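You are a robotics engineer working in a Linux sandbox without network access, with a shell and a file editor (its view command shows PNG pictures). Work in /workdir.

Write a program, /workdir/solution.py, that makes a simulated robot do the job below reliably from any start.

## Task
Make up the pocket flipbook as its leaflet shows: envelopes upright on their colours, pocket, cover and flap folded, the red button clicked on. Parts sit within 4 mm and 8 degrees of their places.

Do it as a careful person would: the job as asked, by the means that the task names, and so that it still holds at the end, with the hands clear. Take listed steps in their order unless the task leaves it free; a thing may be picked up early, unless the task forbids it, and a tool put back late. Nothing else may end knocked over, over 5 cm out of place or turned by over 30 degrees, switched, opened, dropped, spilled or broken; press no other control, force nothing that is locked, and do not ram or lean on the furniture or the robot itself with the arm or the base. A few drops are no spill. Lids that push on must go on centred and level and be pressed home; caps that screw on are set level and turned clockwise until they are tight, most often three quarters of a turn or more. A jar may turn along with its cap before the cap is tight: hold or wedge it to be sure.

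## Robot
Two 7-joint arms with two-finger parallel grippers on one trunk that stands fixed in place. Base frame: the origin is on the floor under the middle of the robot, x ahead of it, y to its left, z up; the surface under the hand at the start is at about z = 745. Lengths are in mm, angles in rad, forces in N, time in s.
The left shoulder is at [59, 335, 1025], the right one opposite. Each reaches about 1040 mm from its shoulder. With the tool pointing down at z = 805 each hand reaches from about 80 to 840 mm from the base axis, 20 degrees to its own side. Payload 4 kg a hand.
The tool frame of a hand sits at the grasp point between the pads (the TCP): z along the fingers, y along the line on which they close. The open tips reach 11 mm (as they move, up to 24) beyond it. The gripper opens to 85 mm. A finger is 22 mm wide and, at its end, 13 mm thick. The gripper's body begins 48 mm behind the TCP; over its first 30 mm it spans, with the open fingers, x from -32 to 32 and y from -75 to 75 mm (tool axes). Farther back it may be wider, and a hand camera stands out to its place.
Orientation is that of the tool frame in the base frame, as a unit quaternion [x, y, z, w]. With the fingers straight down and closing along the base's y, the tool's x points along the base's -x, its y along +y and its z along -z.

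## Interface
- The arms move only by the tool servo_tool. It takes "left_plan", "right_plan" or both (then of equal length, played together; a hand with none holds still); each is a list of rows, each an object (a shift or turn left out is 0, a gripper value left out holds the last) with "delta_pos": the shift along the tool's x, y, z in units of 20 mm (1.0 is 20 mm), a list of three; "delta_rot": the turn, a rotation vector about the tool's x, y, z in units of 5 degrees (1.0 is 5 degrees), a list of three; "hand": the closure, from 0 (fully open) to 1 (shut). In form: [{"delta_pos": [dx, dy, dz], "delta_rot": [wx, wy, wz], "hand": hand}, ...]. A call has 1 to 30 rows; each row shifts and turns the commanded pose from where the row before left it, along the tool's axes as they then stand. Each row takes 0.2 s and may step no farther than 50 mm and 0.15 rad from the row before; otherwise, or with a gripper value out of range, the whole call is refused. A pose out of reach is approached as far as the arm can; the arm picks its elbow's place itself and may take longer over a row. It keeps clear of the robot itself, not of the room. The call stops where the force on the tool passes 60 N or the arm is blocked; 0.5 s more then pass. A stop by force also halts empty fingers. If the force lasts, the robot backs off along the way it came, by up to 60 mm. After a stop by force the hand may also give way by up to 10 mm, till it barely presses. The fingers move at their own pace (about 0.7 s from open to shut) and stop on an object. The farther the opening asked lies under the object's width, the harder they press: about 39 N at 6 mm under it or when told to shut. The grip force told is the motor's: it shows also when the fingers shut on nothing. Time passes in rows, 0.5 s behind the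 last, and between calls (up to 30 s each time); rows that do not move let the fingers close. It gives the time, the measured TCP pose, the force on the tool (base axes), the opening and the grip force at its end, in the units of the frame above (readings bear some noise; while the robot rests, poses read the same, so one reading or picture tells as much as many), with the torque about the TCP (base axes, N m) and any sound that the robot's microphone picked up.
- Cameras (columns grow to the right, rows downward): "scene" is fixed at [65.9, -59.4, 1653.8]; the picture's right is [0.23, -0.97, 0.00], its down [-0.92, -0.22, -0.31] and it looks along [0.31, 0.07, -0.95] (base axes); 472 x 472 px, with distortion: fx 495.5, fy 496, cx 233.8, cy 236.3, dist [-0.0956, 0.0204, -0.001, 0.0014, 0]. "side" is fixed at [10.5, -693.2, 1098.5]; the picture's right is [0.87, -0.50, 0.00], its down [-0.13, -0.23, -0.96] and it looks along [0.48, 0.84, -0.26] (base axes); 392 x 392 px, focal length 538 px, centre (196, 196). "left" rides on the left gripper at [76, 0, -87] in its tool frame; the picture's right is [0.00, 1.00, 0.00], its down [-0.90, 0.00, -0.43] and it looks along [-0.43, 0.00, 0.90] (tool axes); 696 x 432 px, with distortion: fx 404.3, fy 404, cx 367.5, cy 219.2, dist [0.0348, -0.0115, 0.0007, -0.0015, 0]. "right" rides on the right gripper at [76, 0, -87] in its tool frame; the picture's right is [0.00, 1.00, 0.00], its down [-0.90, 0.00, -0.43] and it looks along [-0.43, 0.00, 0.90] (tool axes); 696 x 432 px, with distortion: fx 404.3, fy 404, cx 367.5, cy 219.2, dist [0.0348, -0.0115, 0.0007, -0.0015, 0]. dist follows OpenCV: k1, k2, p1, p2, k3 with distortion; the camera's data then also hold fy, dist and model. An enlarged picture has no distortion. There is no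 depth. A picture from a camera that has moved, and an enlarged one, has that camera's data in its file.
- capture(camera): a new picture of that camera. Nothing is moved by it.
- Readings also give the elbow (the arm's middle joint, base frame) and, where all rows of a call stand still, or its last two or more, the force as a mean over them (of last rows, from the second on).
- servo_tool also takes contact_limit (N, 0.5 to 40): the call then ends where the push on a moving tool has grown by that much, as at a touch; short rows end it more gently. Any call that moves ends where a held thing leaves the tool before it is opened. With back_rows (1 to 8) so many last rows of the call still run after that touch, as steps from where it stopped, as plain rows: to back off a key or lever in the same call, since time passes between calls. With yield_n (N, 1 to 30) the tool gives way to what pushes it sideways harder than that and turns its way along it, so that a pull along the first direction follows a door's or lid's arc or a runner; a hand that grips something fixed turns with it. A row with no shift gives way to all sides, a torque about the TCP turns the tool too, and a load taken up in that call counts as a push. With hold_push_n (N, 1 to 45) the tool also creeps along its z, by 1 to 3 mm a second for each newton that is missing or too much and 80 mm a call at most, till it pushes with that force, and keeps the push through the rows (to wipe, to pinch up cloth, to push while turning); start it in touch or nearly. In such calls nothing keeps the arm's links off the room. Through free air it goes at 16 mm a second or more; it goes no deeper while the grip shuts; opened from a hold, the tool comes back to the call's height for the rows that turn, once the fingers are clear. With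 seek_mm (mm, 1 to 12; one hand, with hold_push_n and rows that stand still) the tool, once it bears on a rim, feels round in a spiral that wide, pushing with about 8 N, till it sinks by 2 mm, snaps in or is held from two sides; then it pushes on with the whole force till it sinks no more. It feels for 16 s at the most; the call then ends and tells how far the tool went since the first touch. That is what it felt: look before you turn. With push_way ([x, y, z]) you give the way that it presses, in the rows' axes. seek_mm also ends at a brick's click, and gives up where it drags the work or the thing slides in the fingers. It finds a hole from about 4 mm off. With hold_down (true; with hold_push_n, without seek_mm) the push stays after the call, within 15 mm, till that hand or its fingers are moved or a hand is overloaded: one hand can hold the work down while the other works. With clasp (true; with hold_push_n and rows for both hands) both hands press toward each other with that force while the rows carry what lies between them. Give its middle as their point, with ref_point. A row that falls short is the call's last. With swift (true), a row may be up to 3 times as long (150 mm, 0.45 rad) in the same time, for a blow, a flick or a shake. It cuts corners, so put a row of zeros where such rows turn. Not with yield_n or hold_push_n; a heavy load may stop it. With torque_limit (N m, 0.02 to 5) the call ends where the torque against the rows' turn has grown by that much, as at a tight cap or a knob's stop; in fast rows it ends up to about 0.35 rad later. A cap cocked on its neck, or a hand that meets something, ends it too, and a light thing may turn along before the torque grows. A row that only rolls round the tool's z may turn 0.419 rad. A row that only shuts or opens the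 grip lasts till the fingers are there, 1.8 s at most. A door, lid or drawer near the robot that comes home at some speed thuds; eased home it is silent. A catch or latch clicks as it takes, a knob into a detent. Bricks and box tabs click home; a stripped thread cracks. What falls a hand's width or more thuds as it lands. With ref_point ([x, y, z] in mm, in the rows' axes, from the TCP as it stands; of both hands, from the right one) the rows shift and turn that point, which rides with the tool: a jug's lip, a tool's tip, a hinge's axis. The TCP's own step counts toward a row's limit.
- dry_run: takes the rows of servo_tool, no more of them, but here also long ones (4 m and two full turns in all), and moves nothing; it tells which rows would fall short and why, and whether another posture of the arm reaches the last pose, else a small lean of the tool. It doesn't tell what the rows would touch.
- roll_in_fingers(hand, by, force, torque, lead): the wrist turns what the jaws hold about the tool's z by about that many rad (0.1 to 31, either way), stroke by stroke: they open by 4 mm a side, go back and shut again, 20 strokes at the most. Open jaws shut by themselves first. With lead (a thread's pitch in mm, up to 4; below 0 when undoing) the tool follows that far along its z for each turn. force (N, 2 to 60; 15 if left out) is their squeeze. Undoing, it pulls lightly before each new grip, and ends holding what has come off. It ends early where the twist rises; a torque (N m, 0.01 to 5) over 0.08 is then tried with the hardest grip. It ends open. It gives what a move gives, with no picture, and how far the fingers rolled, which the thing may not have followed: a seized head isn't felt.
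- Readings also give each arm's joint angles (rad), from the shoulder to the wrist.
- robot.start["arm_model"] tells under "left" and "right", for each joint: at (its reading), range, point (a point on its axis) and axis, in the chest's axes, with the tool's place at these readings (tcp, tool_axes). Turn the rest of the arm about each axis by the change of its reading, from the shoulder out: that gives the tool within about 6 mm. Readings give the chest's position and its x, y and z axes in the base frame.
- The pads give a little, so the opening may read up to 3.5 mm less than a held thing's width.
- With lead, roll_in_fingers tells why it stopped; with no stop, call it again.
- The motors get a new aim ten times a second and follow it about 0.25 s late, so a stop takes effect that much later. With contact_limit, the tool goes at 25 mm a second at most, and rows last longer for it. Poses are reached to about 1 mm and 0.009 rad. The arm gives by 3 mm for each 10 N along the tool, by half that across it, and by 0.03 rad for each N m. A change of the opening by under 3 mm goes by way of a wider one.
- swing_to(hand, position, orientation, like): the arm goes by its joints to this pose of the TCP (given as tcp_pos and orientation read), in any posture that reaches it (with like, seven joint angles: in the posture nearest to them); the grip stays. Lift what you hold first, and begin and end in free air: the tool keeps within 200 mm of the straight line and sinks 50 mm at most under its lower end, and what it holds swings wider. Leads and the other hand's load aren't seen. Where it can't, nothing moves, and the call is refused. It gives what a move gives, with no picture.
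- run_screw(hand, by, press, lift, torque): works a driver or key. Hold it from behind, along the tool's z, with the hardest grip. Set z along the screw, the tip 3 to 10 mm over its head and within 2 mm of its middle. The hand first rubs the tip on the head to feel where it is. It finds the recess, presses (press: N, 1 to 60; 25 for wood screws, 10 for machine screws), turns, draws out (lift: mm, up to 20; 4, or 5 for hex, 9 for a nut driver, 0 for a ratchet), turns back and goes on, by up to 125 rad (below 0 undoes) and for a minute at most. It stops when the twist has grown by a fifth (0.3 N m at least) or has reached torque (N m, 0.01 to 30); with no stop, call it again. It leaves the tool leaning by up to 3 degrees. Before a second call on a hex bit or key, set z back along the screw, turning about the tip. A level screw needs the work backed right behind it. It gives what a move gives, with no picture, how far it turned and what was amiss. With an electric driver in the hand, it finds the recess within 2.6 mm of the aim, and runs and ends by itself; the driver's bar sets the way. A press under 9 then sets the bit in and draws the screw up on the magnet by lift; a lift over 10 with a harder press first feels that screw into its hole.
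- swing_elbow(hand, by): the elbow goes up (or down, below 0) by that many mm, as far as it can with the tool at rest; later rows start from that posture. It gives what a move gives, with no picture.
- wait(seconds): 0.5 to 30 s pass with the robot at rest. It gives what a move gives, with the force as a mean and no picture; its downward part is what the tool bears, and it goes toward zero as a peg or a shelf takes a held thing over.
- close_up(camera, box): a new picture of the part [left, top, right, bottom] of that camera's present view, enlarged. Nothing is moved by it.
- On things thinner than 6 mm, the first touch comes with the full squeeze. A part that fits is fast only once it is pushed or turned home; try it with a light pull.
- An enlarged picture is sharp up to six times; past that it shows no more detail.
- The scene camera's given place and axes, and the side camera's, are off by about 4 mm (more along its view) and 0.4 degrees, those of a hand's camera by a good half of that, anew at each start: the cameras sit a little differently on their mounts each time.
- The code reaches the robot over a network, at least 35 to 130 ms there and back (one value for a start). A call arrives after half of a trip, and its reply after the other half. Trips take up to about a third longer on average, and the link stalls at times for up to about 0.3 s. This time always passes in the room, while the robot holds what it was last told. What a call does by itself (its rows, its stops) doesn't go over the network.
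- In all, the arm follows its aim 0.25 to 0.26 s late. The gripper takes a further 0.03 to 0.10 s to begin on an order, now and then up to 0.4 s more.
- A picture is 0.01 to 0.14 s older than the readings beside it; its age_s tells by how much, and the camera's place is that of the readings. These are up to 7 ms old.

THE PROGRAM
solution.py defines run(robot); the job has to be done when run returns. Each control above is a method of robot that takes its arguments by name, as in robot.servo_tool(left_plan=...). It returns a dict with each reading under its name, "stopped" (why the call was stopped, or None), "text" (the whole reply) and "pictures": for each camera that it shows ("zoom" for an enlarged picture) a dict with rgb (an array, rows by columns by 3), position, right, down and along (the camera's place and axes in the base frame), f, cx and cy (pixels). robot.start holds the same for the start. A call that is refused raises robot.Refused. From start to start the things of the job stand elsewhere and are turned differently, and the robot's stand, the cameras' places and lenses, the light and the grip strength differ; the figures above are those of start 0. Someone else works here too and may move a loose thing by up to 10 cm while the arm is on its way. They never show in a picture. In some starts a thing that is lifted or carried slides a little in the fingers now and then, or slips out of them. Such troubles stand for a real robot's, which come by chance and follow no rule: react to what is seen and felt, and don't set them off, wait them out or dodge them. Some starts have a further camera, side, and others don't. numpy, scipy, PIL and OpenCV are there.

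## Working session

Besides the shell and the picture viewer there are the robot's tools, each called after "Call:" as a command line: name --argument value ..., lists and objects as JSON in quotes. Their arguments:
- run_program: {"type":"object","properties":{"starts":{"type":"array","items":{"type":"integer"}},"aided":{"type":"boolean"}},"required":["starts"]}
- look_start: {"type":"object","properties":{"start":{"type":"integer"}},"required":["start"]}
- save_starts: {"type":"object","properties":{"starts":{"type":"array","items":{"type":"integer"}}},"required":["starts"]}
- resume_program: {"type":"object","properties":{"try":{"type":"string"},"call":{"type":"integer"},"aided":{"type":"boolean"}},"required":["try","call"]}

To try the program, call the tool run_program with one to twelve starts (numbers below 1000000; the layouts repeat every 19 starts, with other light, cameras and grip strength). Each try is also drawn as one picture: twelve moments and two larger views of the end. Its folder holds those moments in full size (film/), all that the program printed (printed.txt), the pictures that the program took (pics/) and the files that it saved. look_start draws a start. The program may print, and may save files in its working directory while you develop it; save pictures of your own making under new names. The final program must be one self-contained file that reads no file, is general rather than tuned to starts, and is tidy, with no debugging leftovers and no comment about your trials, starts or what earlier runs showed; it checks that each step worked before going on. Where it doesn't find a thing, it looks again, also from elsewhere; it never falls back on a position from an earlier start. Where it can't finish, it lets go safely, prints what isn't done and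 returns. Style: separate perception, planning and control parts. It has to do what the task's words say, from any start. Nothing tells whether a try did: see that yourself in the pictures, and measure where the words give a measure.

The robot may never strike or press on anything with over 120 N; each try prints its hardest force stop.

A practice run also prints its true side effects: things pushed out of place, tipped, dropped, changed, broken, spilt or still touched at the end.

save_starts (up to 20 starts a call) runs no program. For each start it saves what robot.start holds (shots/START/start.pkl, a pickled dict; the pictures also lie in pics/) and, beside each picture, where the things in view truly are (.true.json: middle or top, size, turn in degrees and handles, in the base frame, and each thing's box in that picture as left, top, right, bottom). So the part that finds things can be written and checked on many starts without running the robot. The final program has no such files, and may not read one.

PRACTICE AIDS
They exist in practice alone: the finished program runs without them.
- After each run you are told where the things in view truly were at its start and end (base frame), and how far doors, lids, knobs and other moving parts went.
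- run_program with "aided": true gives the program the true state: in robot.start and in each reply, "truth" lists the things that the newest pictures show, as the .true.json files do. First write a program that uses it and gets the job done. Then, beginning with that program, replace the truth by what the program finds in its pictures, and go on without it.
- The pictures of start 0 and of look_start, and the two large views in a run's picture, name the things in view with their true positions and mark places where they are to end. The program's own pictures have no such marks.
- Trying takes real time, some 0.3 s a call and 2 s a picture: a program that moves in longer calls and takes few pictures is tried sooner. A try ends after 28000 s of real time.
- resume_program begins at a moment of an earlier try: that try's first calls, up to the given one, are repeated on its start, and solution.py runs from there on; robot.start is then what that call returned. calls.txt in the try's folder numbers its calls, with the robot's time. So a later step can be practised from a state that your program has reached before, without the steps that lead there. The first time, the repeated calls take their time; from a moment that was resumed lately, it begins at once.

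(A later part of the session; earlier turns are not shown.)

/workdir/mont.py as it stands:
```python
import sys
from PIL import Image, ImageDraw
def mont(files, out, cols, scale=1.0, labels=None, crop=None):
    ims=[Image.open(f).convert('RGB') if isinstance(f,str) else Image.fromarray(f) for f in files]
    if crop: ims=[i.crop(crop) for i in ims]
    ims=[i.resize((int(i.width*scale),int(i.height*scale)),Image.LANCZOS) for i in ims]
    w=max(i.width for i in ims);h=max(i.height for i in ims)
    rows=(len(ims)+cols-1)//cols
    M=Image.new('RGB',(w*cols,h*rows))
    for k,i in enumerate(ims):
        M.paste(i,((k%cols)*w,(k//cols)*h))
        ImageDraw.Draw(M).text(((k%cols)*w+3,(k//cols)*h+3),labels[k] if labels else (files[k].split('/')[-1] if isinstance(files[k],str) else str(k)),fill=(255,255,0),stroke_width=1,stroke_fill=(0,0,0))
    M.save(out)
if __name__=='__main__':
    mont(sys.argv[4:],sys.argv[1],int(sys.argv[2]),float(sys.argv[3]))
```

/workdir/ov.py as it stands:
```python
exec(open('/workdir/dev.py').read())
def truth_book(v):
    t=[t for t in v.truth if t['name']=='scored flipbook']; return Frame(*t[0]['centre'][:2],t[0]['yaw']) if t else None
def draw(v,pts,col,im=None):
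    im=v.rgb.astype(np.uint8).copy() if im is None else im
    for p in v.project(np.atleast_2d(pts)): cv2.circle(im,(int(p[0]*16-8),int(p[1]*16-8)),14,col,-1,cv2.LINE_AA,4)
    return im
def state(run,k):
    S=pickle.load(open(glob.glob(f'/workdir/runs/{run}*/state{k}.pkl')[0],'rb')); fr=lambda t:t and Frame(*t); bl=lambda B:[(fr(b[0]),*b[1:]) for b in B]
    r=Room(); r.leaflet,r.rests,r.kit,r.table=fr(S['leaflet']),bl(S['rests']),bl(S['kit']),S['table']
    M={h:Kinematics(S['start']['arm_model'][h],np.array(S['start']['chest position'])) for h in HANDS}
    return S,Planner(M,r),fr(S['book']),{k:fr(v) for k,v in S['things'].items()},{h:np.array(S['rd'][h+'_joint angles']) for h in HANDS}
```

Call:
run_program --starts '[200,201,202,203,204,205,206,207,208,209,210,211]'

```text
start 200: the program ran to its end; ended at 706 s after 367 calls; force stops 0; side effects: none; picture: runs/098_start200/film.png
truly, at the start (base frame, mm): scored flipbook middle [428.0, 43.0, 755.0], turned -67.0 degrees; hook-backed envelope middle [527.0, 235.0, 759.0], turned -103.0 degrees; hook-backed envelope middle [409.0, -123.0, 759.0], turned -86.0 degrees; hook-backed envelope middle [495.0, -117.0, 759.0], turned -86.0 degrees; hook-backed envelope middle [443.0, 255.0, 759.0], turned -103.0 degrees; closure button middle [338.0, -78.0, 751.0], turned -162.0 degrees; window wall middle [569.0, 380.0, 780.0], turned -90.0 degrees; snowy roof middle [472.0, 348.0, 775.0], turned -90.0 degrees; tall fir half middle [631.0, 360.0, 797.0], turned -90.0 degrees; gable wall middle [631.0, 444.0, 806.0], turned -90.0 degrees; short fir half middle [569.0, 464.0, 785.0], turned -90.0 degrees; envelope rest middle [485.0, 245.0, 751.0], turned -13.0 degrees; battery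 tea light middle [370.0, 355.0, 763.0], turned -90.0 degrees; door wall middle [569.0, 548.0, 796.0], turned -90.0 degrees; window wall middle [631.0, 528.0, 790.0], turned -90.0 degrees; envelope rest middle [452.0, -120.0, 751.0], turned 4.0 degrees
truly, at the end (base frame, mm): scored flipbook middle [445.0, 24.0, 755.0], turned -60.0 degrees; hook-backed envelope middle [471.0, 43.0, 753.0], turned 120.0 degrees; hook-backed envelope middle [418.0, 11.0, 753.0], turned 120.0 degrees; hook-backed envelope middle [472.0, 41.0, 748.0], turned -60.0 degrees; hook-backed envelope middle [418.0, 8.0, 748.0], turned -60.0 degrees; closure button middle [454.0, 8.0, 764.0], turned -162.0 degrees; battery tea light middle [370.0, 355.0, 763.0], turned -90.0 degrees; snowy roof middle [472.0, 348.0, 775.0], turned -90.0 degrees; village base middle [400.0, 580.0, 754.0], turned -90.0 degrees; short fir half middle [569.0, 464.0, 785.0], turned -90.0 degrees; window wall middle [569.0, 380.0, 780.0], turned -90.0 degrees; door wall middle [569.0, 548.0, 796.0], turned -90.0 degrees; envelope rest middle [485.0, 245.0, 751.0], turned -13.0 degrees; gable wall middle [631.0, 444.0, 806.0], turned -90.0 degrees; window wall middle [569.0, 632.0, 790.0], turned -90.0 degrees; tall fir half middle [631.0, 360.0, 797.0], turned -90.0 degrees
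truly, parts that move: scored flipbook closure flap turns from 90 (shut) to 0 (open) degrees: 22 at the start, 0 to 93.4 on the way, 91 at the end; scored flipbook wing turns from 90 (shut) to 0 (open) degrees: -0 at the start, -3 to 107.3 on the way, 88.1 at the end; scored flipbook pocket turns from 90 (shut) to 0 (open) degrees: 20 at the start, 15.1 to 97.1 on the way, 73.6 at the end; scored flipbook spine turns from 90 (shut) to 0 (open) degrees: -0 at the start, -3.2 to 99.8 on the way, 89 at the end; scored flipbook cover turns from 90 (shut) to 0 (open) degrees: 6.9 at the start, 2.8 to 99.8 on the way, 90.7 at the end; scored flipbook gusset turns from 90 (shut) to 0 (open) degrees: -0 at the start, -0 to 134 on the way, 105 at the end
The flipbook is made up.

start 201: the program ran to its end; ended at 635 s after 301 calls; force stops 0; side effects: none; picture: runs/098_start201/film.png
truly, at the start (base frame, mm): scored flipbook middle [373.0, -65.0, 755.0], turned -92.0 degrees; hook-backed envelope middle [446.0, 160.0, 759.0], turned -91.0 degrees; hook-backed envelope middle [263.0, -203.0, 759.0], turned -93.0 degrees; hook-backed envelope middle [349.0, -208.0, 759.0], turned -93.0 degrees; hook-backed envelope middle [360.0, 162.0, 759.0], turned -91.0 degrees; closure button middle [480.0, 88.0, 751.0], turned -111.0 degrees; envelope rest middle [403.0, 161.0, 751.0], turned -1.0 degrees; snowy roof middle [372.0, 298.0, 775.0], turned -90.0 degrees; scored flipbook cover middle [375.0, 29.0, 751.0], turned to 6.9 degrees (shut 90.0, open 0.0); tall fir half middle [531.0, 310.0, 797.0], turned -90.0 degrees; window wall middle [469.0, 330.0, 780.0], turned -90.0 degrees; pocket flipbook leaflet middle [658.0, 9.0, 878.0], turned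 -76.0 degrees; scored flipbook closure flap middle [370.0, -135.0, 752.0], turned to 22.0 degrees (shut 90.0, open 0.0); scored flipbook spine middle [374.0, -17.0, 746.0], turned to -0.0 degrees (shut 90.0, open 0.0); envelope rest middle [306.0, -206.0, 751.0], turned -3.0 degrees; scored flipbook wing middle [371.0, -113.0, 746.0], turned to -0.0 degrees (shut 90.0, open 0.0)
truly, at the end (base frame, mm): scored flipbook middle [374.0, -48.0, 755.0], turned -93.0 degrees; hook-backed envelope middle [406.0, -47.0, 753.0], turned 87.0 degrees; hook-backed envelope middle [344.0, -45.0, 753.0], turned 87.0 degrees; hook-backed envelope middle [406.0, -49.0, 748.0], turned -93.0 degrees; hook-backed envelope middle [344.0, -47.0, 748.0], turned -93.0 degrees; closure button middle [373.0, -67.0, 764.0], turned -68.0 degrees; door wall middle [469.0, 498.0, 796.0], turned -90.0 degrees; short fir half middle [469.0, 414.0, 785.0], turned -90.0 degrees; snowy roof middle [372.0, 298.0, 775.0], turned -90.0 degrees; village base middle [300.0, 530.0, 754.0], turned -90.0 degrees; window wall middle [469.0, 330.0, 780.0], turned -90.0 degrees; gable wall middle [531.0, 394.0, 806.0], turned -90.0 degrees; battery tea light middle [270.0, 305.0, 763.0], turned -90.0 degrees; window wall middle [469.0, 582.0, 790.0], turned -90.0 degrees; window wall middle [531.0, 478.0, 790.0], turned -90.0 degrees; tall fir half middle [531.0, 310.0, 797.0], turned -90.0 degrees
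truly, parts that move: scored flipbook cover turns from 90 (shut) to 0 (open) degrees: 6.9 at the start, 2.9 to 96.8 on the way, 93.5 at the end; scored flipbook closure flap turns from 90 (shut) to 0 (open) degrees: 22 at the start, -0.2 to 91 on the way, 88.9 at the end; scored flipbook spine turns from 90 (shut) to 0 (open) degrees: -0 at the start, -3.2 to 99.9 on the way, 86.1 at the end; scored flipbook wing turns from 90 (shut) to 0 (open) degrees: -0 at the start, -1.8 to 106.9 on the way, 90.2 at the end; scored flipbook gusset turns from 90 (shut) to 0 (open) degrees: -0 at the start, -0 to 100.7 on the way, 96.3 at the end; scored flipbook pocket turns from 90 (shut) to 0 (open) degrees: 20 at the start, 9.6 to 96.6 on the way, 82.4 at the end
The flipbook is made up.

start 202: the program ran to its end; ended at 563 s after 296 calls; force stops 0; side effects: none; picture: runs/098_start202/film.png
truly, at the start (base frame, mm): scored flipbook middle [481.0, -29.0, 755.0], turned -109.0 degrees; hook-backed envelope middle [483.0, 156.0, 759.0], turned -87.0 degrees; hook-backed envelope middle [431.0, -257.0, 759.0], turned -75.0 degrees; hook-backed envelope middle [514.0, -235.0, 759.0], turned -75.0 degrees; hook-backed envelope middle [397.0, 151.0, 759.0], turned -87.0 degrees; closure button middle [338.0, 53.0, 751.0], turned -123.0 degrees; scored flipbook cover middle [511.0, 60.0, 751.0], turned to 6.9 degrees (shut 90.0, open 0.0); snowy roof middle [472.0, 248.0, 775.0], turned -90.0 degrees; envelope rest middle [440.0, 153.0, 751.0], turned 3.0 degrees; window wall middle [569.0, 280.0, 780.0], turned -90.0 degrees; tall fir half middle [631.0, 260.0, 797.0], turned -90.0 degrees; scored flipbook spine middle [496.0, 16.0, 746.0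], turned to -0.0 degrees (shut 90.0, open 0.0); pocket flipbook leaflet middle [722.0, -27.0, 878.0], turned -99.0 degrees; scored flipbook gusset middle [422.0, -9.0, 746.0], turned to -0.0 degrees (shut 90.0, open 0.0); gable wall middle [631.0, 344.0, 806.0], turned -90.0 degrees; scored flipbook pocket middle [403.0, -14.0, 751.0], turned to 20.0 degrees (shut 90.0, open 0.0)
truly, at the end (base frame, mm): scored flipbook middle [480.0, -32.0, 755.0], turned -108.0 degrees; hook-backed envelope middle [509.0, -40.0, 753.0], turned 72.0 degrees; hook-backed envelope middle [450.0, -21.0, 753.0], turned 72.0 degrees; hook-backed envelope middle [511.0, -41.0, 748.0], turned -108.0 degrees; hook-backed envelope middle [450.0, -23.0, 748.0], turned -108.0 degrees; closure button middle [474.0, -50.0, 764.0], turned 143.0 degrees; village base middle [400.0, 480.0, 754.0], turned -90.0 degrees; battery tea light middle [370.0, 255.0, 763.0], turned -90.0 degrees; door wall middle [569.0, 448.0, 796.0], turned -90.0 degrees; snowy roof middle [472.0, 248.0, 775.0], turned -90.0 degrees; short fir half middle [569.0, 364.0, 785.0], turned -90.0 degrees; envelope rest middle [472.0, -246.0, 751.0], turned 15.0 degrees; window wall middle [569.0, 280.0, 780.0], turned -90.0 degrees; gable wall middle [631.0, 344.0, 806.0], turned -90.0 degrees; card holder middle [600.0, 480.0, 752.0], turned -90.0 degrees; envelope rest middle [440.0, 153.0, 751.0], turned 3.0 degrees
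truly, parts that move: scored flipbook cover turns from 90 (shut) to 0 (open) degrees: 6.9 at the start, 2.8 to 104.4 on the way, 92.1 at the end; scored flipbook spine turns from 90 (shut) to 0 (open) degrees: -0 at the start, -3.2 to 99.9 on the way, 87.5 at the end; scored flipbook gusset turns from 90 (shut) to 0 (open) degrees: -0 at the start, -0 to 94.7 on the way, 92.8 at the end; scored flipbook pocket turns from 90 (shut) to 0 (open) degrees: 20 at the start, 13.4 to 93.1 on the way, 85.9 at the end; scored flipbook closure flap turns from 90 (shut) to 0 (open) degrees: 22 at the start, -0.1 to 91.4 on the way, 89.5 at the end; scored flipbook wing turns from 90 (shut) to 0 (open) degrees: -0 at the start, -2.4 to 106.7 on the way, 89.6 at the end
The flipbook is made up.

start 203: the program ran to its end; ended at 675 s after 319 calls; force stops 0; side effects: none; picture: runs/098_start203/film.png
truly, at the start (base frame, mm): scored flipbook middle [381.0, -88.0, 755.0], turned -74.0 degrees; hook-backed envelope middle [397.0, 87.0, 759.0], turned -91.0 degrees; hook-backed envelope middle [323.0, -283.0, 759.0], turned -106.0 degrees; hook-backed envelope middle [405.0, -306.0, 759.0], turned -106.0 degrees; hook-backed envelope middle [311.0, 88.0, 759.0], turned -91.0 degrees; closure button middle [279.0, -41.0, 751.0], turned -109.0 degrees; scored flipbook cover middle [355.0, 1.0, 751.0], turned to 6.9 degrees (shut 90.0, open 0.0); envelope rest middle [354.0, 87.0, 751.0], turned -1.0 degrees; scored flipbook spine middle [368.0, -42.0, 746.0], turned to -0.0 degrees (shut 90.0, open 0.0); snowy roof middle [372.0, 198.0, 775.0], turned -90.0 degrees; scored flipbook gusset middle [321.0, -106.0, 746.0], turned to -0.0 degrees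 (shut 90.0, open 0.0); scored flipbook pocket middle [309.0, -121.0, 751.0], turned to 20.0 degrees (shut 90.0, open 0.0); scored flipbook wing middle [395.0, -135.0, 746.0], turned to -0.0 degrees (shut 90.0, open 0.0); scored flipbook closure flap middle [401.0, -156.0, 752.0], turned to 22.0 degrees (shut 90.0, open 0.0); window wall middle [469.0, 230.0, 780.0], turned -90.0 degrees; envelope rest middle [364.0, -294.0, 751.0], turned -16.0 degrees
truly, at the end (base frame, mm): scored flipbook middle [415.0, -93.0, 755.0], turned -94.0 degrees; hook-backed envelope middle [445.0, -94.0, 753.0], turned 86.0 degrees; hook-backed envelope middle [383.0, -89.0, 753.0], turned 85.0 degrees; hook-backed envelope middle [447.0, -94.0, 748.0], turned -94.0 degrees; hook-backed envelope middle [385.0, -90.0, 748.0], turned -94.0 degrees; closure button middle [413.0, -112.0, 764.0], turned 67.0 degrees; village base middle [300.0, 430.0, 754.0], turned -90.0 degrees; door wall middle [469.0, 398.0, 796.0], turned -90.0 degrees; window wall middle [469.0, 482.0, 790.0], turned -90.0 degrees; short fir half middle [469.0, 314.0, 785.0], turned -90.0 degrees; envelope rest middle [364.0, -294.0, 751.0], turned -16.0 degrees; gable wall middle [531.0, 462.0, 796.0], turned -90.0 degrees; window wall middle [531.0, 378.0, 790.0], turned -90.0 degrees; card holder middle [500.0, 430.0, 752.0], turned -90.0 degrees; gable wall middle [531.0, 294.0, 806.0], turned -90.0 degrees; tall fir half middle [531.0, 546.0, 796.0], turned -90.0 degrees
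truly, parts that move: scored flipbook cover turns from 90 (shut) to 0 (open) degrees: 6.9 at the start, 2.8 to 101 on the way, 92.1 at the end; scored flipbook spine turns from 90 (shut) to 0 (open) degrees: -0 at the start, -3.2 to 99.9 on the way, 87.6 at the end; scored flipbook gusset turns from 90 (shut) to 0 (open) degrees: -0 at the start, -0 to 87.5 on the way, 83.1 at the end; scored flipbook pocket turns from 90 (shut) to 0 (open) degrees: 20 at the start, 17.7 to 98.6 on the way, 95.6 at the end; scored flipbook wing turns from 90 (shut) to 0 (open) degrees: -0 at the start, -1.7 to 101.1 on the way, 89.8 at the end; scored flipbook closure flap turns from 90 (shut) to 0 (open) degrees: 22 at the start, -0.3 to 91.5 on the way, 89.2 at the end
The flipbook is made up.

start 204: the program ran to its end; ended at 552 s after 275 calls; force stops 0; side effects: none; picture: runs/098_start204/film.png
truly, at the start (base frame, mm): scored flipbook middle [382.0, -55.0, 755.0], turned -86.0 degrees; hook-backed envelope middle [420.0, 162.0, 759.0], turned -96.0 degrees; hook-backed envelope middle [269.0, -161.0, 759.0], turned -114.0 degrees; hook-backed envelope middle [347.0, -196.0, 759.0], turned -114.0 degrees; hook-backed envelope middle [335.0, 170.0, 759.0], turned -96.0 degrees; closure button middle [237.0, 56.0, 751.0], turned -135.0 degrees; tall fir half middle [531.0, 310.0, 797.0], turned -90.0 degrees; window wall middle [469.0, 330.0, 780.0], turned -90.0 degrees; gable wall middle [531.0, 394.0, 806.0], turned -90.0 degrees; snowy roof middle [372.0, 298.0, 775.0], turned -90.0 degrees; envelope rest middle [377.0, 166.0, 751.0], turned -6.0 degrees; scored flipbook closure flap middle [387.0, -125.0, 752.0], turned to 22.0 degrees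 (shut 90.0, open 0.0); short fir half middle [469.0, 414.0, 785.0], turned -90.0 degrees; pocket flipbook leaflet middle [661.0, -1.0, 878.0], turned -102.0 degrees; envelope rest middle [308.0, -179.0, 751.0], turned -24.0 degrees; scored flipbook wing middle [386.0, -103.0, 746.0], turned to -0.0 degrees (shut 90.0, open 0.0)
truly, at the end (base frame, mm): scored flipbook middle [382.0, -53.0, 755.0], turned -87.0 degrees; hook-backed envelope middle [411.0, -32.0, 785.0], turned 94.0 degrees; hook-backed envelope middle [350.0, -35.0, 784.0], turned 93.0 degrees; hook-backed envelope middle [413.0, -51.0, 748.0], turned -87.0 degrees; hook-backed envelope middle [352.0, -55.0, 748.0], turned -87.0 degrees; closure button middle [232.0, 1.0, 751.0], turned -118.0 degrees; door wall middle [469.0, 498.0, 796.0], turned -90.0 degrees; short fir half middle [469.0, 414.0, 785.0], turned -90.0 degrees; snowy roof middle [372.0, 298.0, 775.0], turned -90.0 degrees; village base middle [300.0, 530.0, 754.0], turned -90.0 degrees; window wall middle [469.0, 330.0, 780.0], turned -90.0 degrees; battery tea light middle [270.0, 305.0, 763.0], turned -90.0 degrees; gable wall middle [531.0, 394.0, 806.0], turned -90.0 degrees; window wall middle [469.0, 582.0, 790.0], turned -90.0 degrees; window wall middle [531.0, 478.0, 790.0], turned -90.0 degrees; tall fir half middle [531.0, 310.0, 797.0], turned -90.0 degrees
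truly, parts that move: scored flipbook closure flap turns from 90 (shut) to 0 (open) degrees: 22 at the start, -0.2 to 93.7 on the way, 54.8 at the end; scored flipbook wing turns from 90 (shut) to 0 (open) degrees: -0 at the start, -1.6 to 105.5 on the way, 55.2 at the end; scored flipbook spine turns from 90 (shut) to 0 (open) degrees: -0 at the start, -3.1 to 99.9 on the way, 64.5 at the end; scored flipbook cover turns from 90 (shut) to 0 (open) degrees: 6.9 at the start, 2.8 to 97 on the way, 64.7 at the end; scored flipbook gusset turns from 90 (shut) to 0 (open) degrees: -0 at the start, -0 to 97.1 on the way, 56.8 at the end; scored flipbook pocket turns from 90 (shut) to 0 (open) degrees: 20 at the start, 10.6 to 96.7 on the way, 48.1 at the end
Stopped, as the left arm found no free way. Not done: the button, the last check.

start 205: the program ran to its end; ended at 629 s after 310 calls; force stops 0; side effects: none; picture: runs/098_start205/film.png
truly, at the start (base frame, mm): scored flipbook middle [430.0, -76.0, 755.0], turned -97.0 degrees; hook-backed envelope middle [520.0, 108.0, 759.0], turned -87.0 degrees; hook-backed envelope middle [309.0, -249.0, 759.0], turned -97.0 degrees; hook-backed envelope middle [394.0, -259.0, 759.0], turned -97.0 degrees; hook-backed envelope middle [434.0, 103.0, 759.0], turned -87.0 degrees; closure button middle [529.0, -309.0, 751.0], turned 77.0 degrees; tall fir half middle [581.0, 210.0, 797.0], turned -90.0 degrees; window wall middle [519.0, 230.0, 780.0], turned -90.0 degrees; envelope rest middle [477.0, 105.0, 751.0], turned 3.0 degrees; snowy roof middle [422.0, 198.0, 775.0], turned -90.0 degrees; scored flipbook cover middle [442.0, 16.0, 751.0], turned to 6.9 degrees (shut 90.0, open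 0.0); pocket flipbook leaflet middle [670.0, -72.0, 878.0], turned -91.0 degrees; gable wall middle [581.0, 294.0, 806.0], turned -90.0 degrees; scored flipbook spine middle [436.0, -29.0, 746.0], turned to -0.0 degrees (shut 90.0, open 0.0); short fir half middle [519.0, 314.0, 785.0], turned -90.0 degrees; battery tea light middle [320.0, 205.0, 763.0], turned -90.0 degrees
truly, at the end (base frame, mm): scored flipbook middle [428.0, -90.0, 755.0], turned -97.0 degrees; hook-backed envelope middle [461.0, -93.0, 753.0], turned 83.0 degrees; hook-backed envelope middle [399.0, -86.0, 753.0], turned 83.0 degrees; hook-backed envelope middle [461.0, -93.0, 748.0], turned -96.0 degrees; hook-backed envelope middle [398.0, -86.0, 748.0], turned -96.0 degrees; closure button middle [426.0, -109.0, 764.0], turned 130.0 degrees; village base middle [350.0, 430.0, 754.0], turned -90.0 degrees; door wall middle [519.0, 398.0, 796.0], turned -90.0 degrees; window wall middle [519.0, 482.0, 790.0], turned -90.0 degrees; envelope rest middle [352.0, -254.0, 751.0], turned -7.0 degrees; short fir half middle [519.0, 314.0, 785.0], turned -90.0 degrees; gable wall middle [581.0, 462.0, 796.0], turned -90.0 degrees; window wall middle [581.0, 378.0, 790.0], turned -90.0 degrees; card holder middle [550.0, 430.0, 752.0], turned -90.0 degrees; battery tea light middle [320.0, 205.0, 763.0], turned -90.0 degrees; snowy roof middle [422.0, 198.0, 775.0], turned -90.0 degrees
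truly, parts that move: scored flipbook cover turns from 90 (shut) to 0 (open) degrees: 6.9 at the start, 2.5 to 88 on the way, 80.4 at the end; scored flipbook spine turns from 90 (shut) to 0 (open) degrees: -0 at the start, -3.2 to 100 on the way, 99.3 at the end; scored flipbook gusset turns from 90 (shut) to 0 (open) degrees: -0 at the start, -0 to 83.2 on the way, 78.2 at the end; scored flipbook pocket turns from 90 (shut) to 0 (open) degrees: 20 at the start, 20 to 102.5 on the way, 100.5 at the end; scored flipbook wing turns from 90 (shut) to 0 (open) degrees: -0 at the start, -1.6 to 98 on the way, 85.1 at the end; scored flipbook closure flap turns from 90 (shut) to 0 (open) degrees: 22 at the start, -0.2 to 96.4 on the way, 94 at the end
The flipbook is made up.

start 206: the program ran to its end; ended at 558 s after 287 calls; force stops 0; side effects: none; picture: runs/098_start206/film.png
truly, at the start (base frame, mm): scored flipbook middle [429.0, -41.0, 755.0], turned -100.0 degrees; hook-backed envelope middle [398.0, 151.0, 759.0], turned -88.0 degrees; hook-backed envelope middle [331.0, -211.0, 759.0], turned -110.0 degrees; hook-backed envelope middle [412.0, -240.0, 759.0], turned -110.0 degrees; hook-backed envelope middle [312.0, 148.0, 759.0], turned -88.0 degrees; closure button middle [368.0, -125.0, 751.0], turned 73.0 degrees; pocket flipbook leaflet middle [629.0, -63.0, 878.0], turned -86.0 degrees; envelope rest middle [372.0, -226.0, 751.0], turned -20.0 degrees; scored flipbook closure flap middle [417.0, -110.0, 752.0], turned to 22.0 degrees (shut 90.0, open 0.0); snowy roof middle [422.0, 248.0, 775.0], turned -90.0 degrees; scored flipbook wing middle [420.0, -89.0, 746.0], turned to -0.0 degrees (shut 90.0, open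 0.0); window wall middle [519.0, 280.0, 780.0], turned -90.0 degrees; envelope rest middle [355.0, 150.0, 751.0], turned 2.0 degrees; tall fir half middle [581.0, 260.0, 797.0], turned -90.0 degrees; scored flipbook cover middle [444.0, 51.0, 751.0], turned to 6.9 degrees (shut 90.0, open 0.0); battery tea light middle [320.0, 255.0, 763.0], turned -90.0 degrees
truly, at the end (base frame, mm): scored flipbook middle [427.0, -45.0, 755.0], turned -100.0 degrees; hook-backed envelope middle [459.0, -48.0, 753.0], turned 80.0 degrees; hook-backed envelope middle [396.0, -39.0, 753.0], turned 80.0 degrees; hook-backed envelope middle [458.0, -50.0, 748.0], turned -100.0 degrees; hook-backed envelope middle [397.0, -40.0, 748.0], turned -99.0 degrees; closure button middle [423.0, -64.0, 764.0], turned 4.0 degrees; village base middle [350.0, 480.0, 754.0], turned -90.0 degrees; door wall middle [519.0, 448.0, 796.0], turned -90.0 degrees; short fir half middle [519.0, 364.0, 785.0], turned -90.0 degrees; window wall middle [519.0, 532.0, 790.0], turned -90.0 degrees; battery tea light middle [320.0, 255.0, 763.0], turned -90.0 degrees; snowy roof middle [422.0, 248.0, 775.0], turned -90.0 degrees; window wall middle [519.0, 280.0, 780.0], turned -90.0 degrees; window wall middle [581.0, 428.0, 790.0], turned -90.0 degrees; envelope rest middle [372.0, -226.0, 751.0], turned -20.0 degrees; gable wall middle [581.0, 344.0, 806.0], turned -90.0 degrees
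truly, parts that move: scored flipbook closure flap turns from 90 (shut) to 0 (open) degrees: 22 at the start, -0.1 to 91.9 on the way, 89.8 at the end; scored flipbook wing turns from 90 (shut) to 0 (open) degrees: -0 at the start, -2 to 107.2 on the way, 89.3 at the end; scored flipbook cover turns from 90 (shut) to 0 (open) degrees: 6.9 at the start, 2.8 to 95.8 on the way, 92 at the end; scored flipbook spine turns from 90 (shut) to 0 (open) degrees: -0 at the start, -3.2 to 99.9 on the way, 87.7 at the end; scored flipbook gusset turns from 90 (shut) to 0 (open) degrees: -0 at the start, -0 to 96.6 on the way, 94.5 at the end; scored flipbook pocket turns from 90 (shut) to 0 (open) degrees: 20 at the start, 13 to 92.7 on the way, 84.2 at the end
The flipbook is made up.

start 207: the program ran to its end; ended at 551 s after 291 calls; force stops 0; side effects: none; picture: runs/098_start207/film.png
truly, at the start (base frame, mm): scored flipbook middle [437.0, -16.0, 755.0], turned -104.0 degrees; hook-backed envelope middle [440.0, 177.0, 759.0], turned -70.0 degrees; hook-backed envelope middle [451.0, -202.0, 759.0], turned -75.0 degrees; hook-backed envelope middle [535.0, -180.0, 759.0], turned -75.0 degrees; hook-backed envelope middle [360.0, 147.0, 759.0], turned -70.0 degrees; closure button middle [317.0, -11.0, 751.0], turned 150.0 degrees; envelope rest middle [493.0, -191.0, 751.0], turned 15.0 degrees; scored flipbook closure flap middle [420.0, -84.0, 752.0], turned to 22.0 degrees (shut 90.0, open 0.0); envelope rest middle [400.0, 162.0, 751.0], turned 20.0 degrees; snowy roof middle [472.0, 298.0, 775.0], turned -90.0 degrees; scored flipbook wing middle [425.0, -63.0, 746.0], turned to -0.0 degrees (shut 90.0, open 0.0); scored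 flipbook cover middle [459.0, 75.0, 751.0], turned to 6.9 degrees (shut 90.0, open 0.0); battery tea light middle [370.0, 305.0, 763.0], turned -90.0 degrees; scored flipbook spine middle [448.0, 30.0, 746.0], turned to -0.0 degrees (shut 90.0, open 0.0); pocket flipbook leaflet middle [710.0, 7.0, 878.0], turned -88.0 degrees; window wall middle [569.0, 330.0, 780.0], turned -90.0 degrees
truly, at the end (base frame, mm): scored flipbook middle [436.0, -17.0, 755.0], turned -104.0 degrees; hook-backed envelope middle [467.0, -23.0, 753.0], turned 76.0 degrees; hook-backed envelope middle [407.0, -8.0, 753.0], turned 75.0 degrees; hook-backed envelope middle [467.0, -24.0, 748.0], turned -104.0 degrees; hook-backed envelope middle [407.0, -9.0, 748.0], turned -104.0 degrees; closure button middle [432.0, -35.0, 764.0], turned 106.0 degrees; village base middle [400.0, 530.0, 754.0], turned -90.0 degrees; battery tea light middle [370.0, 305.0, 763.0], turned -90.0 degrees; snowy roof middle [472.0, 298.0, 775.0], turned -90.0 degrees; door wall middle [569.0, 498.0, 796.0], turned -90.0 degrees; short fir half middle [569.0, 414.0, 785.0], turned -90.0 degrees; window wall middle [569.0, 330.0, 780.0], turned -90.0 degrees; gable wall middle [631.0, 394.0, 806.0], turned -90.0 degrees; window wall middle [631.0, 478.0, 790.0], turned -90.0 degrees; envelope rest middle [400.0, 162.0, 751.0], turned 20.0 degrees; card holder middle [600.0, 530.0, 752.0], turned -90.0 degrees
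truly, parts that move: scored flipbook closure flap turns from 90 (shut) to 0 (open) degrees: 22 at the start, -0.2 to 92.3 on the way, 90.4 at the end; scored flipbook wing turns from 90 (shut) to 0 (open) degrees: -0 at the start, -2.1 to 102.8 on the way, 88.7 at the end; scored flipbook cover turns from 90 (shut) to 0 (open) degrees: 6.9 at the start, 2.8 to 98.4 on the way, 86.9 at the end; scored flipbook spine turns from 90 (shut) to 0 (open) degrees: -0 at the start, -3.2 to 99.9 on the way, 92.8 at the end; scored flipbook gusset turns from 90 (shut) to 0 (open) degrees: -0 at the start, -0 to 87.6 on the way, 83.9 at the end; scored flipbook pocket turns from 90 (shut) to 0 (open) degrees: 20 at the start, 17 to 96.4 on the way, 94.9 at the end
The flipbook is made up.

start 208: the program ran to its end; ended at 514 s after 290 calls; force stops 0; side effects: none; picture: runs/098_start208/film.png
truly, at the start (base frame, mm): scored flipbook middle [354.0, -19.0, 755.0], turned -94.0 degrees; hook-backed envelope middle [424.0, 174.0, 759.0], turned -109.0 degrees; hook-backed envelope middle [359.0, -179.0, 759.0], turned -101.0 degrees; hook-backed envelope middle [444.0, -196.0, 759.0], turned -101.0 degrees; hook-backed envelope middle [342.0, 201.0, 759.0], turned -109.0 degrees; closure button middle [248.0, -142.0, 751.0], turned -127.0 degrees; pocket flipbook leaflet middle [639.0, -14.0, 878.0], turned -90.0 degrees; tall fir half middle [531.0, 310.0, 797.0], turned -90.0 degrees; window wall middle [469.0, 330.0, 780.0], turned -90.0 degrees; envelope rest middle [383.0, 188.0, 751.0], turned -19.0 degrees; snowy roof middle [372.0, 298.0, 775.0], turned -90.0 degrees; gable wall middle [531.0, 394.0, 806.0], turned -90.0 degrees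; scored flipbook cover middle [359.0, 74.0, 751.0], turned to 6.9 degrees (shut 90.0, open 0.0); envelope rest middle [402.0, -188.0, 751.0], turned -11.0 degrees; scored flipbook closure flap middle [349.0, -89.0, 752.0], turned to 22.0 degrees (shut 90.0, open 0.0); scored flipbook spine middle [357.0, 29.0, 746.0], turned to -0.0 degrees (shut 90.0, open 0.0)
truly, at the end (base frame, mm): scored flipbook middle [355.0, -22.0, 755.0], turned -93.0 degrees; hook-backed envelope middle [387.0, -22.0, 753.0], turned 86.0 degrees; hook-backed envelope middle [326.0, -17.0, 753.0], turned 86.0 degrees; hook-backed envelope middle [387.0, -24.0, 748.0], turned -93.0 degrees; hook-backed envelope middle [325.0, -20.0, 748.0], turned -93.0 degrees; closure button middle [354.0, -41.0, 764.0], turned -130.0 degrees; door wall middle [469.0, 498.0, 796.0], turned -90.0 degrees; short fir half middle [469.0, 414.0, 785.0], turned -90.0 degrees; snowy roof middle [372.0, 298.0, 775.0], turned -90.0 degrees; village base middle [300.0, 530.0, 754.0], turned -90.0 degrees; window wall middle [469.0, 330.0, 780.0], turned -90.0 degrees; gable wall middle [531.0, 394.0, 806.0], turned -90.0 degrees; battery tea light middle [270.0, 305.0, 763.0], turned -90.0 degrees; window wall middle [469.0, 582.0, 790.0], turned -90.0 degrees; window wall middle [531.0, 478.0, 790.0], turned -90.0 degrees; tall fir half middle [531.0, 310.0, 797.0], turned -90.0 degrees
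truly, parts that move: scored flipbook cover turns from 90 (shut) to 0 (open) degrees: 6.9 at the start, 2.9 to 95.2 on the way, 92.1 at the end; scored flipbook closure flap turns from 90 (shut) to 0 (open) degrees: 22 at the start, -0.2 to 92.7 on the way, 90 at the end; scored flipbook spine turns from 90 (shut) to 0 (open) degrees: -0 at the start, -3.2 to 99.9 on the way, 87.5 at the end; scored flipbook gusset turns from 90 (shut) to 0 (open) degrees: -0 at the start, -0 to 91 on the way, 86.9 at the end; scored flipbook wing turns from 90 (shut) to 0 (open) degrees: -0 at the start, -1.9 to 105.9 on the way, 89.1 at the end; scored flipbook pocket turns from 90 (shut) to 0 (open) degrees: 20 at the start, 14.6 to 93.4 on the way, 91.8 at the end
The flipbook is made up.

start 209: the program ran to its end; ended at 165 s after 48 calls; force stops 0; side effects: none; picture: runs/098_start209/film.png
truly, at the start (base frame, mm): scored flipbook middle [326.0, 0.0, 755.0], turned -69.0 degrees; hook-backed envelope middle [450.0, 196.0, 759.0], turned -83.0 degrees; hook-backed envelope middle [347.0, -198.0, 759.0], turned -85.0 degrees; hook-backed envelope middle [432.0, -190.0, 759.0], turned -85.0 degrees; hook-backed envelope middle [365.0, 186.0, 759.0], turned -83.0 degrees; closure button middle [485.0, 4.0, 751.0], turned -83.0 degrees; tall fir half middle [531.0, 310.0, 797.0], turned -90.0 degrees; window wall middle [469.0, 330.0, 780.0], turned -90.0 degrees; pocket flipbook leaflet middle [636.0, 41.0, 878.0], turned -89.0 degrees; envelope rest middle [407.0, 191.0, 751.0], turned 7.0 degrees; gable wall middle [531.0, 394.0, 806.0], turned -90.0 degrees; snowy roof middle [372.0, 298.0, 775.0], turned -90.0 degrees; envelope rest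 middle [390.0, -194.0, 751.0], turned 5.0 degrees; short fir half middle [469.0, 414.0, 785.0], turned -90.0 degrees; scored flipbook cover middle [292.0, 87.0, 751.0], turned to 6.9 degrees (shut 90.0, open 0.0); scored flipbook closure flap middle [351.0, -66.0, 752.0], turned to 22.0 degrees (shut 90.0, open 0.0)
truly, at the end (base frame, mm): scored flipbook middle [326.0, 0.0, 755.0], turned -69.0 degrees; hook-backed envelope middle [450.0, 196.0, 759.0], turned -83.0 degrees; hook-backed envelope middle [347.0, -198.0, 759.0], turned -85.0 degrees; hook-backed envelope middle [432.0, -190.0, 759.0], turned -85.0 degrees; hook-backed envelope middle [365.0, 186.0, 759.0], turned -83.0 degrees; closure button middle [485.0, 4.0, 751.0], turned -83.0 degrees; short fir half middle [469.0, 414.0, 785.0], turned -90.0 degrees; snowy roof middle [372.0, 298.0, 775.0], turned -90.0 degrees; village base middle [300.0, 530.0, 754.0], turned -90.0 degrees; window wall middle [469.0, 330.0, 780.0], turned -90.0 degrees; battery tea light middle [270.0, 305.0, 763.0], turned -90.0 degrees; gable wall middle [531.0, 394.0, 806.0], turned -90.0 degrees; window wall middle [531.0, 478.0, 790.0], turned -90.0 degrees; tall fir half middle [531.0, 310.0, 797.0], turned -90.0 degrees; card holder middle [500.0, 530.0, 752.0], turned -90.0 degrees; envelope rest middle [390.0, -194.0, 751.0], turned 5.0 degrees
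truly, parts that move: scored flipbook cover turns from 90 (shut) to 0 (open) degrees: 6.9 at the start, 6.9 to 6.9 on the way, 6.9 at the end; scored flipbook closure flap turns from 90 (shut) to 0 (open) degrees: 22 at the start, 22 to 22 on the way, 22 at the end; scored flipbook spine turns from 90 (shut) to 0 (open) degrees: -0 at the start, -0 to -0 on the way, -0 at the end; scored flipbook gusset turns from 90 (shut) to 0 (open) degrees: -0 at the start, -0 to -0 on the way, -0 at the end; scored flipbook wing turns from 90 (shut) to 0 (open) degrees: -0 at the start, -0 to -0 on the way, -0 at the end; scored flipbook pocket turns from 90 (shut) to 0 (open) degrees: 20 at the start, 20 to 20 on the way, 20 at the end
Stopped, as the cream envelope was not found. Not done: finding the parts, making room, the red envelope, the cream envelope, the blue envelope, the green envelope, the pocket, the cover, the flap, the button, the last check.

start 210: the program ran to its end; ended at 661 s after 321 calls; force stops 0; side effects: none; picture: runs/098_start210/film.png
truly, at the start (base frame, mm): scored flipbook middle [380.0, -39.0, 755.0], turned -78.0 degrees; hook-backed envelope middle [354.0, 173.0, 759.0], turned -82.0 degrees; hook-backed envelope middle [367.0, -174.0, 759.0], turned -81.0 degrees; hook-backed envelope middle [452.0, -160.0, 759.0], turned -81.0 degrees; hook-backed envelope middle [269.0, 162.0, 759.0], turned -82.0 degrees; closure button middle [488.0, -29.0, 751.0], turned -103.0 degrees; pocket flipbook leaflet middle [643.0, 15.0, 878.0], turned -89.0 degrees; scored flipbook cover middle [362.0, 52.0, 751.0], turned to 6.9 degrees (shut 90.0, open 0.0); envelope rest middle [409.0, -167.0, 751.0], turned 9.0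 degrees; snowy roof middle [372.0, 298.0, 775.0], turned -90.0 degrees; tall fir half middle [531.0, 310.0, 797.0], turned -90.0 degrees; envelope rest middle [312.0, 168.0, 751.0], turned 8.0 degrees; window wall middle [469.0, 330.0, 780.0], turned -90.0 degrees; scored flipbook spine middle [371.0, 8.0, 746.0], turned to -0.0 degrees (shut 90.0, open 0.0); scored flipbook closure flap middle [395.0, -108.0, 752.0], turned to 22.0 degrees (shut 90.0, open 0.0); gable wall middle [531.0, 394.0, 806.0], turned -90.0 degrees
truly, at the end (base frame, mm): scored flipbook middle [383.0, -28.0, 755.0], turned -86.0 degrees; hook-backed envelope middle [414.0, -27.0, 753.0], turned 93.0 degrees; hook-backed envelope middle [352.0, -29.0, 753.0], turned 94.0 degrees; hook-backed envelope middle [413.0, -27.0, 748.0], turned -86.0 degrees; hook-backed envelope middle [351.0, -29.0, 748.0], turned -86.0 degrees; closure button middle [385.0, -47.0, 764.0], turned -55.0 degrees; door wall middle [469.0, 498.0, 796.0], turned -90.0 degrees; short fir half middle [469.0, 414.0, 785.0], turned -90.0 degrees; snowy roof middle [372.0, 298.0, 775.0], turned -90.0 degrees; village base middle [300.0, 530.0, 754.0], turned -90.0 degrees; window wall middle [469.0, 330.0, 780.0], turned -90.0 degrees; battery tea light middle [270.0, 305.0, 763.0], turned -90.0 degrees; gable wall middle [531.0, 394.0, 806.0], turned -90.0 degrees; window wall middle [469.0, 582.0, 790.0], turned -90.0 degrees; window wall middle [531.0, 478.0, 790.0], turned -90.0 degrees; tall fir half middle [531.0, 310.0, 797.0], turned -90.0 degrees
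truly, parts that move: scored flipbook cover turns from 90 (shut) to 0 (open) degrees: 6.9 at the start, 2.8 to 91.2 on the way, 83.5 at the end; scored flipbook spine turns from 90 (shut) to 0 (open) degrees: -0 at the start, -3.2 to 99.9 on the way, 96.2 at the end; scored flipbook closure flap turns from 90 (shut) to 0 (open) degrees: 22 at the start, -0.3 to 97.6 on the way, 95.1 at the end; scored flipbook gusset turns from 90 (shut) to 0 (open) degrees: -0 at the start, -0 to 89.6 on the way, 85.4 at the end; scored flipbook wing turns from 90 (shut) to 0 (open) degrees: -0 at the start, -2 to 101.4 on the way, 83.9 at the end; scored flipbook pocket turns from 90 (shut) to 0 (open) degrees: 20 at the start, 18.3 to 97.7 on the way, 93.4 at the end
The flipbook is made up.

start 211: the program ran to its end; ended at 672 s after 333 calls; force stops 0; side effects: none; picture: runs/098_start211/film.png
truly, at the start (base frame, mm): scored flipbook middle [360.0, -34.0, 755.0], turned -102.0 degrees; hook-backed envelope middle [371.0, 179.0, 759.0], turned -90.0 degrees; hook-backed envelope middle [322.0, -186.0, 759.0], turned -90.0 degrees; hook-backed envelope middle [408.0, -186.0, 759.0], turned -90.0 degrees; hook-backed envelope middle [285.0, 180.0, 759.0], turned -90.0 degrees; closure button middle [268.0, -116.0, 751.0], turned 43.0 degrees; tall fir half middle [531.0, 310.0, 797.0], turned -90.0 degrees; pocket flipbook leaflet middle [570.0, -16.0, 878.0], turned -95.0 degrees; window wall middle [469.0, 330.0, 780.0], turned -90.0 degrees; snowy roof middle [372.0, 298.0, 775.0], turned -90.0 degrees; gable wall middle [531.0, 394.0, 806.0], turned -90.0 degrees; scored flipbook cover middle [379.0, 58.0, 751.0], turned to 6.9 degrees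 (shut 90.0, open 0.0); envelope rest middle [328.0, 179.0, 751.0], turned 0.0 degrees; envelope rest middle [365.0, -186.0, 751.0], turned 0.0 degrees; scored flipbook spine middle [370.0, 13.0, 746.0], turned to -0.0 degrees (shut 90.0, open 0.0); short fir half middle [469.0, 414.0, 785.0], turned -90.0 degrees
truly, at the end (base frame, mm): scored flipbook middle [368.0, -37.0, 755.0], turned -96.0 degrees; hook-backed envelope middle [399.0, -38.0, 753.0], turned 84.0 degrees; hook-backed envelope middle [338.0, -32.0, 753.0], turned 84.0 degrees; hook-backed envelope middle [399.0, -39.0, 748.0], turned -96.0 degrees; hook-backed envelope middle [336.0, -35.0, 748.0], turned -96.0 degrees; closure button middle [366.0, -56.0, 764.0], turned -37.0 degrees; short fir half middle [469.0, 414.0, 785.0], turned -90.0 degrees; door wall middle [469.0, 498.0, 796.0], turned -90.0 degrees; snowy roof middle [372.0, 298.0, 775.0], turned -90.0 degrees; village base middle [300.0, 530.0, 754.0], turned -90.0 degrees; window wall middle [469.0, 330.0, 780.0], turned -90.0 degrees; battery tea light middle [270.0, 305.0, 763.0], turned -90.0 degrees; gable wall middle [531.0, 394.0, 806.0], turned -90.0 degrees; window wall middle [469.0, 582.0, 790.0], turned -90.0 degrees; window wall middle [531.0, 478.0, 790.0], turned -90.0 degrees; tall fir half middle [531.0, 310.0, 797.0], turned -90.0 degrees
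truly, parts that move: scored flipbook cover turns from 90 (shut) to 0 (open) degrees: 6.9 at the start, 2.9 to 101.9 on the way, 90.5 at the end; scored flipbook spine turns from 90 (shut) to 0 (open) degrees: -0 at the start, -3.2 to 99.9 on the way, 89.2 at the end; scored flipbook gusset turns from 90 (shut) to 0 (open) degrees: -0 at the start, -0 to 100.7 on the way, 97.7 at the end; scored flipbook wing turns from 90 (shut) to 0 (open) degrees: -0 at the start, -1.8 to 104.5 on the way, 91 at the end; scored flipbook pocket turns from 90 (shut) to 0 (open) degrees: 20 at the start, 9.2 to 91.8 on the way, 81 at the end; scored flipbook closure flap turns from 90 (shut) to 0 (open) degrees: 22 at the start, -0.2 to 91.1 on the way, 88.1 at the end
The flipbook is made up.
```

View /workdir/runs/098_start209/film.png

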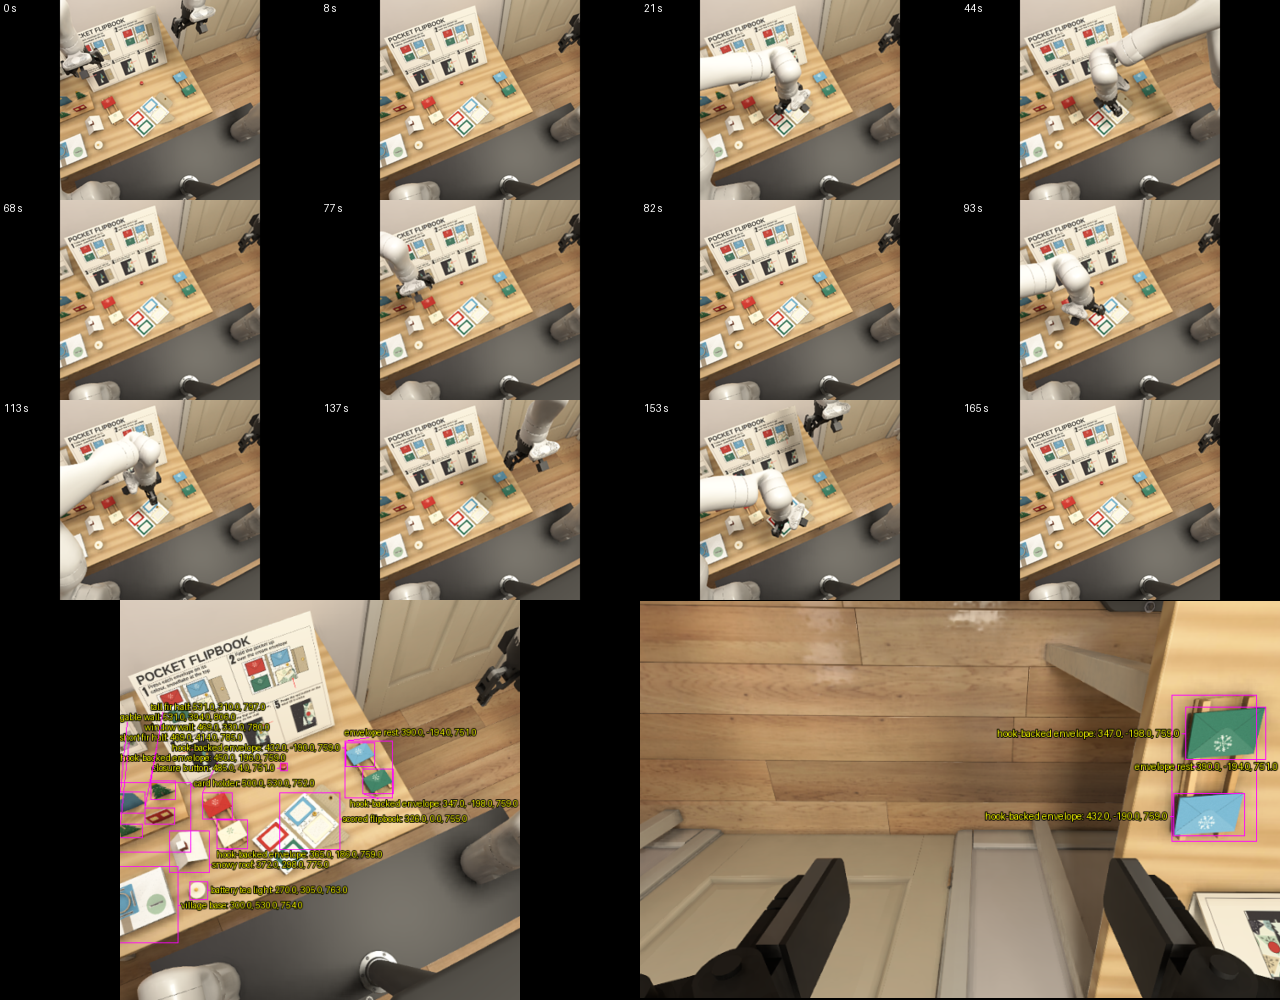

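```bash
cd /workdir && ls runs/098_start209/pics | tr '\n' ' '; echo; cut -c1-200 runs/098_start204/calls.txt | tail -22; ls runs/098_start204/pics | tail -12
```

```text
000_left.json 000_left.png 000_right.json 000_right.png 000_scene.json 000_scene.png 000_side.json 000_side.png 004_scene.json 004_scene.png 007_left.json 007_left.png 009_left.json 009_left.png 012_left.json 012_left.png 017_right.json 017_right.png 019_right.json 019_right.png 022_right.json 022_right.png 025_scene.json 025_scene.png 028_left.json 028_left.png 030_left.json 030_left.png 033_scene.json 033_scene.png 036_left.json 036_left.png 039_left.json 039_left.png 041_left.json 041_left.png 044_left.json 044_left.png 047_left.json 047_left.png 050_left.json 050_left.png 054_right.json 054_right.png 058_left.json 058_left.png 060_left.json 060_left.png 063_right.json 063_right.png 
248 489.6 s capture
249 490.8 s servo_tool
250 492.1 s servo_tool
251 493.4 s servo_tool
252 494.6 s servo_tool
253 496.1 s swing_to
254 507.0 s swing_to
255 508.8 s swing_to
256 508.9 s capture
257 510.1 s servo_tool
258 510.1 s capture
259 511.2 s servo_tool
260 512.4 s swing_to
261 512.5 s capture
262 518.5 s swing_to
263 520.5 s swing_to
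264 522.8 s swing_to
265 524.7 s swing_to
266 526.5 s servo_tool
267 544.0 s swing_to
268 545.4 s swing_to
269 552.0 s swing_to
271_left.json
271_left.png
272_zoom.json
272_zoom.png
284_left.json
284_left.png
293_left.json
293_left.png
295_left.json
295_left.png
298_left.json
298_left.png
```

```bash
cd /workdir && P=runs/098_start209/pics; python mont.py view/m.png 3 0.65 $P/025_scene.png $P/028_left.png $P/030_left.png $P/036_left.png $P/039_left.png $P/041_left.png $P/044_left.png $P/047_left.png $P/060_left.png; cat $P/030_left.json | head -c 700; cat t33.py | head -30
```

```text
{"position": [292.7, 187.1, 980.5], "right": [-0.0004, 1.0, -0.0005], "down": [0.9031, 0.0006, 0.4294], "along": [0.4294, -0.0003, -0.9031], "f": 404.3, "cx": 367.5, "cy": 219.2, "fy": 404.0, "dist": [0.0348, -0.0115, 0.0007, -0.0015, 0], "model": "radial", "age_s": 0.124}import sys,re
exec(open('ov.py').read())
if sys.argv[1]=='old': exec(''.join(open(f).read() for f in sorted(glob.glob('/workdir/old/src_096/[a-f]_*.py'))))
cases=[]
for f in sorted(glob.glob('runs/0[6-9]*/log.txt')):
    d=os.path.dirname(f); last=None
    for l in open(f):
        m=re.match(r' (\d+) see (red|cream|blue|green) (\w+) \(([-\d.]+),([-\d.]+),([-\d.]+),h(\d+).* z([-\d]+) t',l)
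        if m and m[8] not in('12','13'):
            g=glob.glob(f'{d}/v{int(m[1]):03d}_*.pkl')
            if g and 'scene' not in g[0]: cases.append((g[0][:-4],m[2],float(m[4]),float(m[5])))
cases=cases[::2]
def job(c):
    f,col,x,y=c; v=V_(f); b=truth_book(v)
    T=[t for t in v.truth if 'hook' in t['name']]
    if b is None or not T: return None
    t=min(T,key=lambda t:np.hypot(t['centre'][0]-x,t['centre'][1]-y))
    if np.hypot(t['centre'][0]-x,t['centre'][1]-y)>20: return None
    bl=[(Frame(*r['centre'][:2],r['yaw']-90),26,83,13) for r in v.truth if r['name']=='envelope rest']
    bl+=envelope_blocks([Frame(*o['centre'][:2],o['yaw'],13 if o['centre'][2]>757 else 1.2) for o in T if o is not t])
    ground=np.vstack([b.at(open_book_top())]+[F.at(sheet(2*w,2*d,h)) for F,w,d,h in bl])
    e=measure_fallen(v,col,np.array([x,y,750.]),ground)
    return [99]*3 if e is None else [np.linalg.norm((e.at([0,0,1.5])-t['centre'])[:2]),abs(e.at([0,0,1.5])[2]-t['centre'][2]),abs(wrap(e.yaw-t['yaw']))]
from multiprocessing import Pool
with Pool(2) as p: R=p.map(job,cases)
pickle.dump((cases,R),open(f'/tmp/fall_{sys.argv[1]}.pkl','wb'))
A=np.array([r for r in R if r]); ok=A[:,0]<99
print(len(A),(~ok).sum(),np.percentile(A[ok],[50,90,99,100],axis=0))
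```

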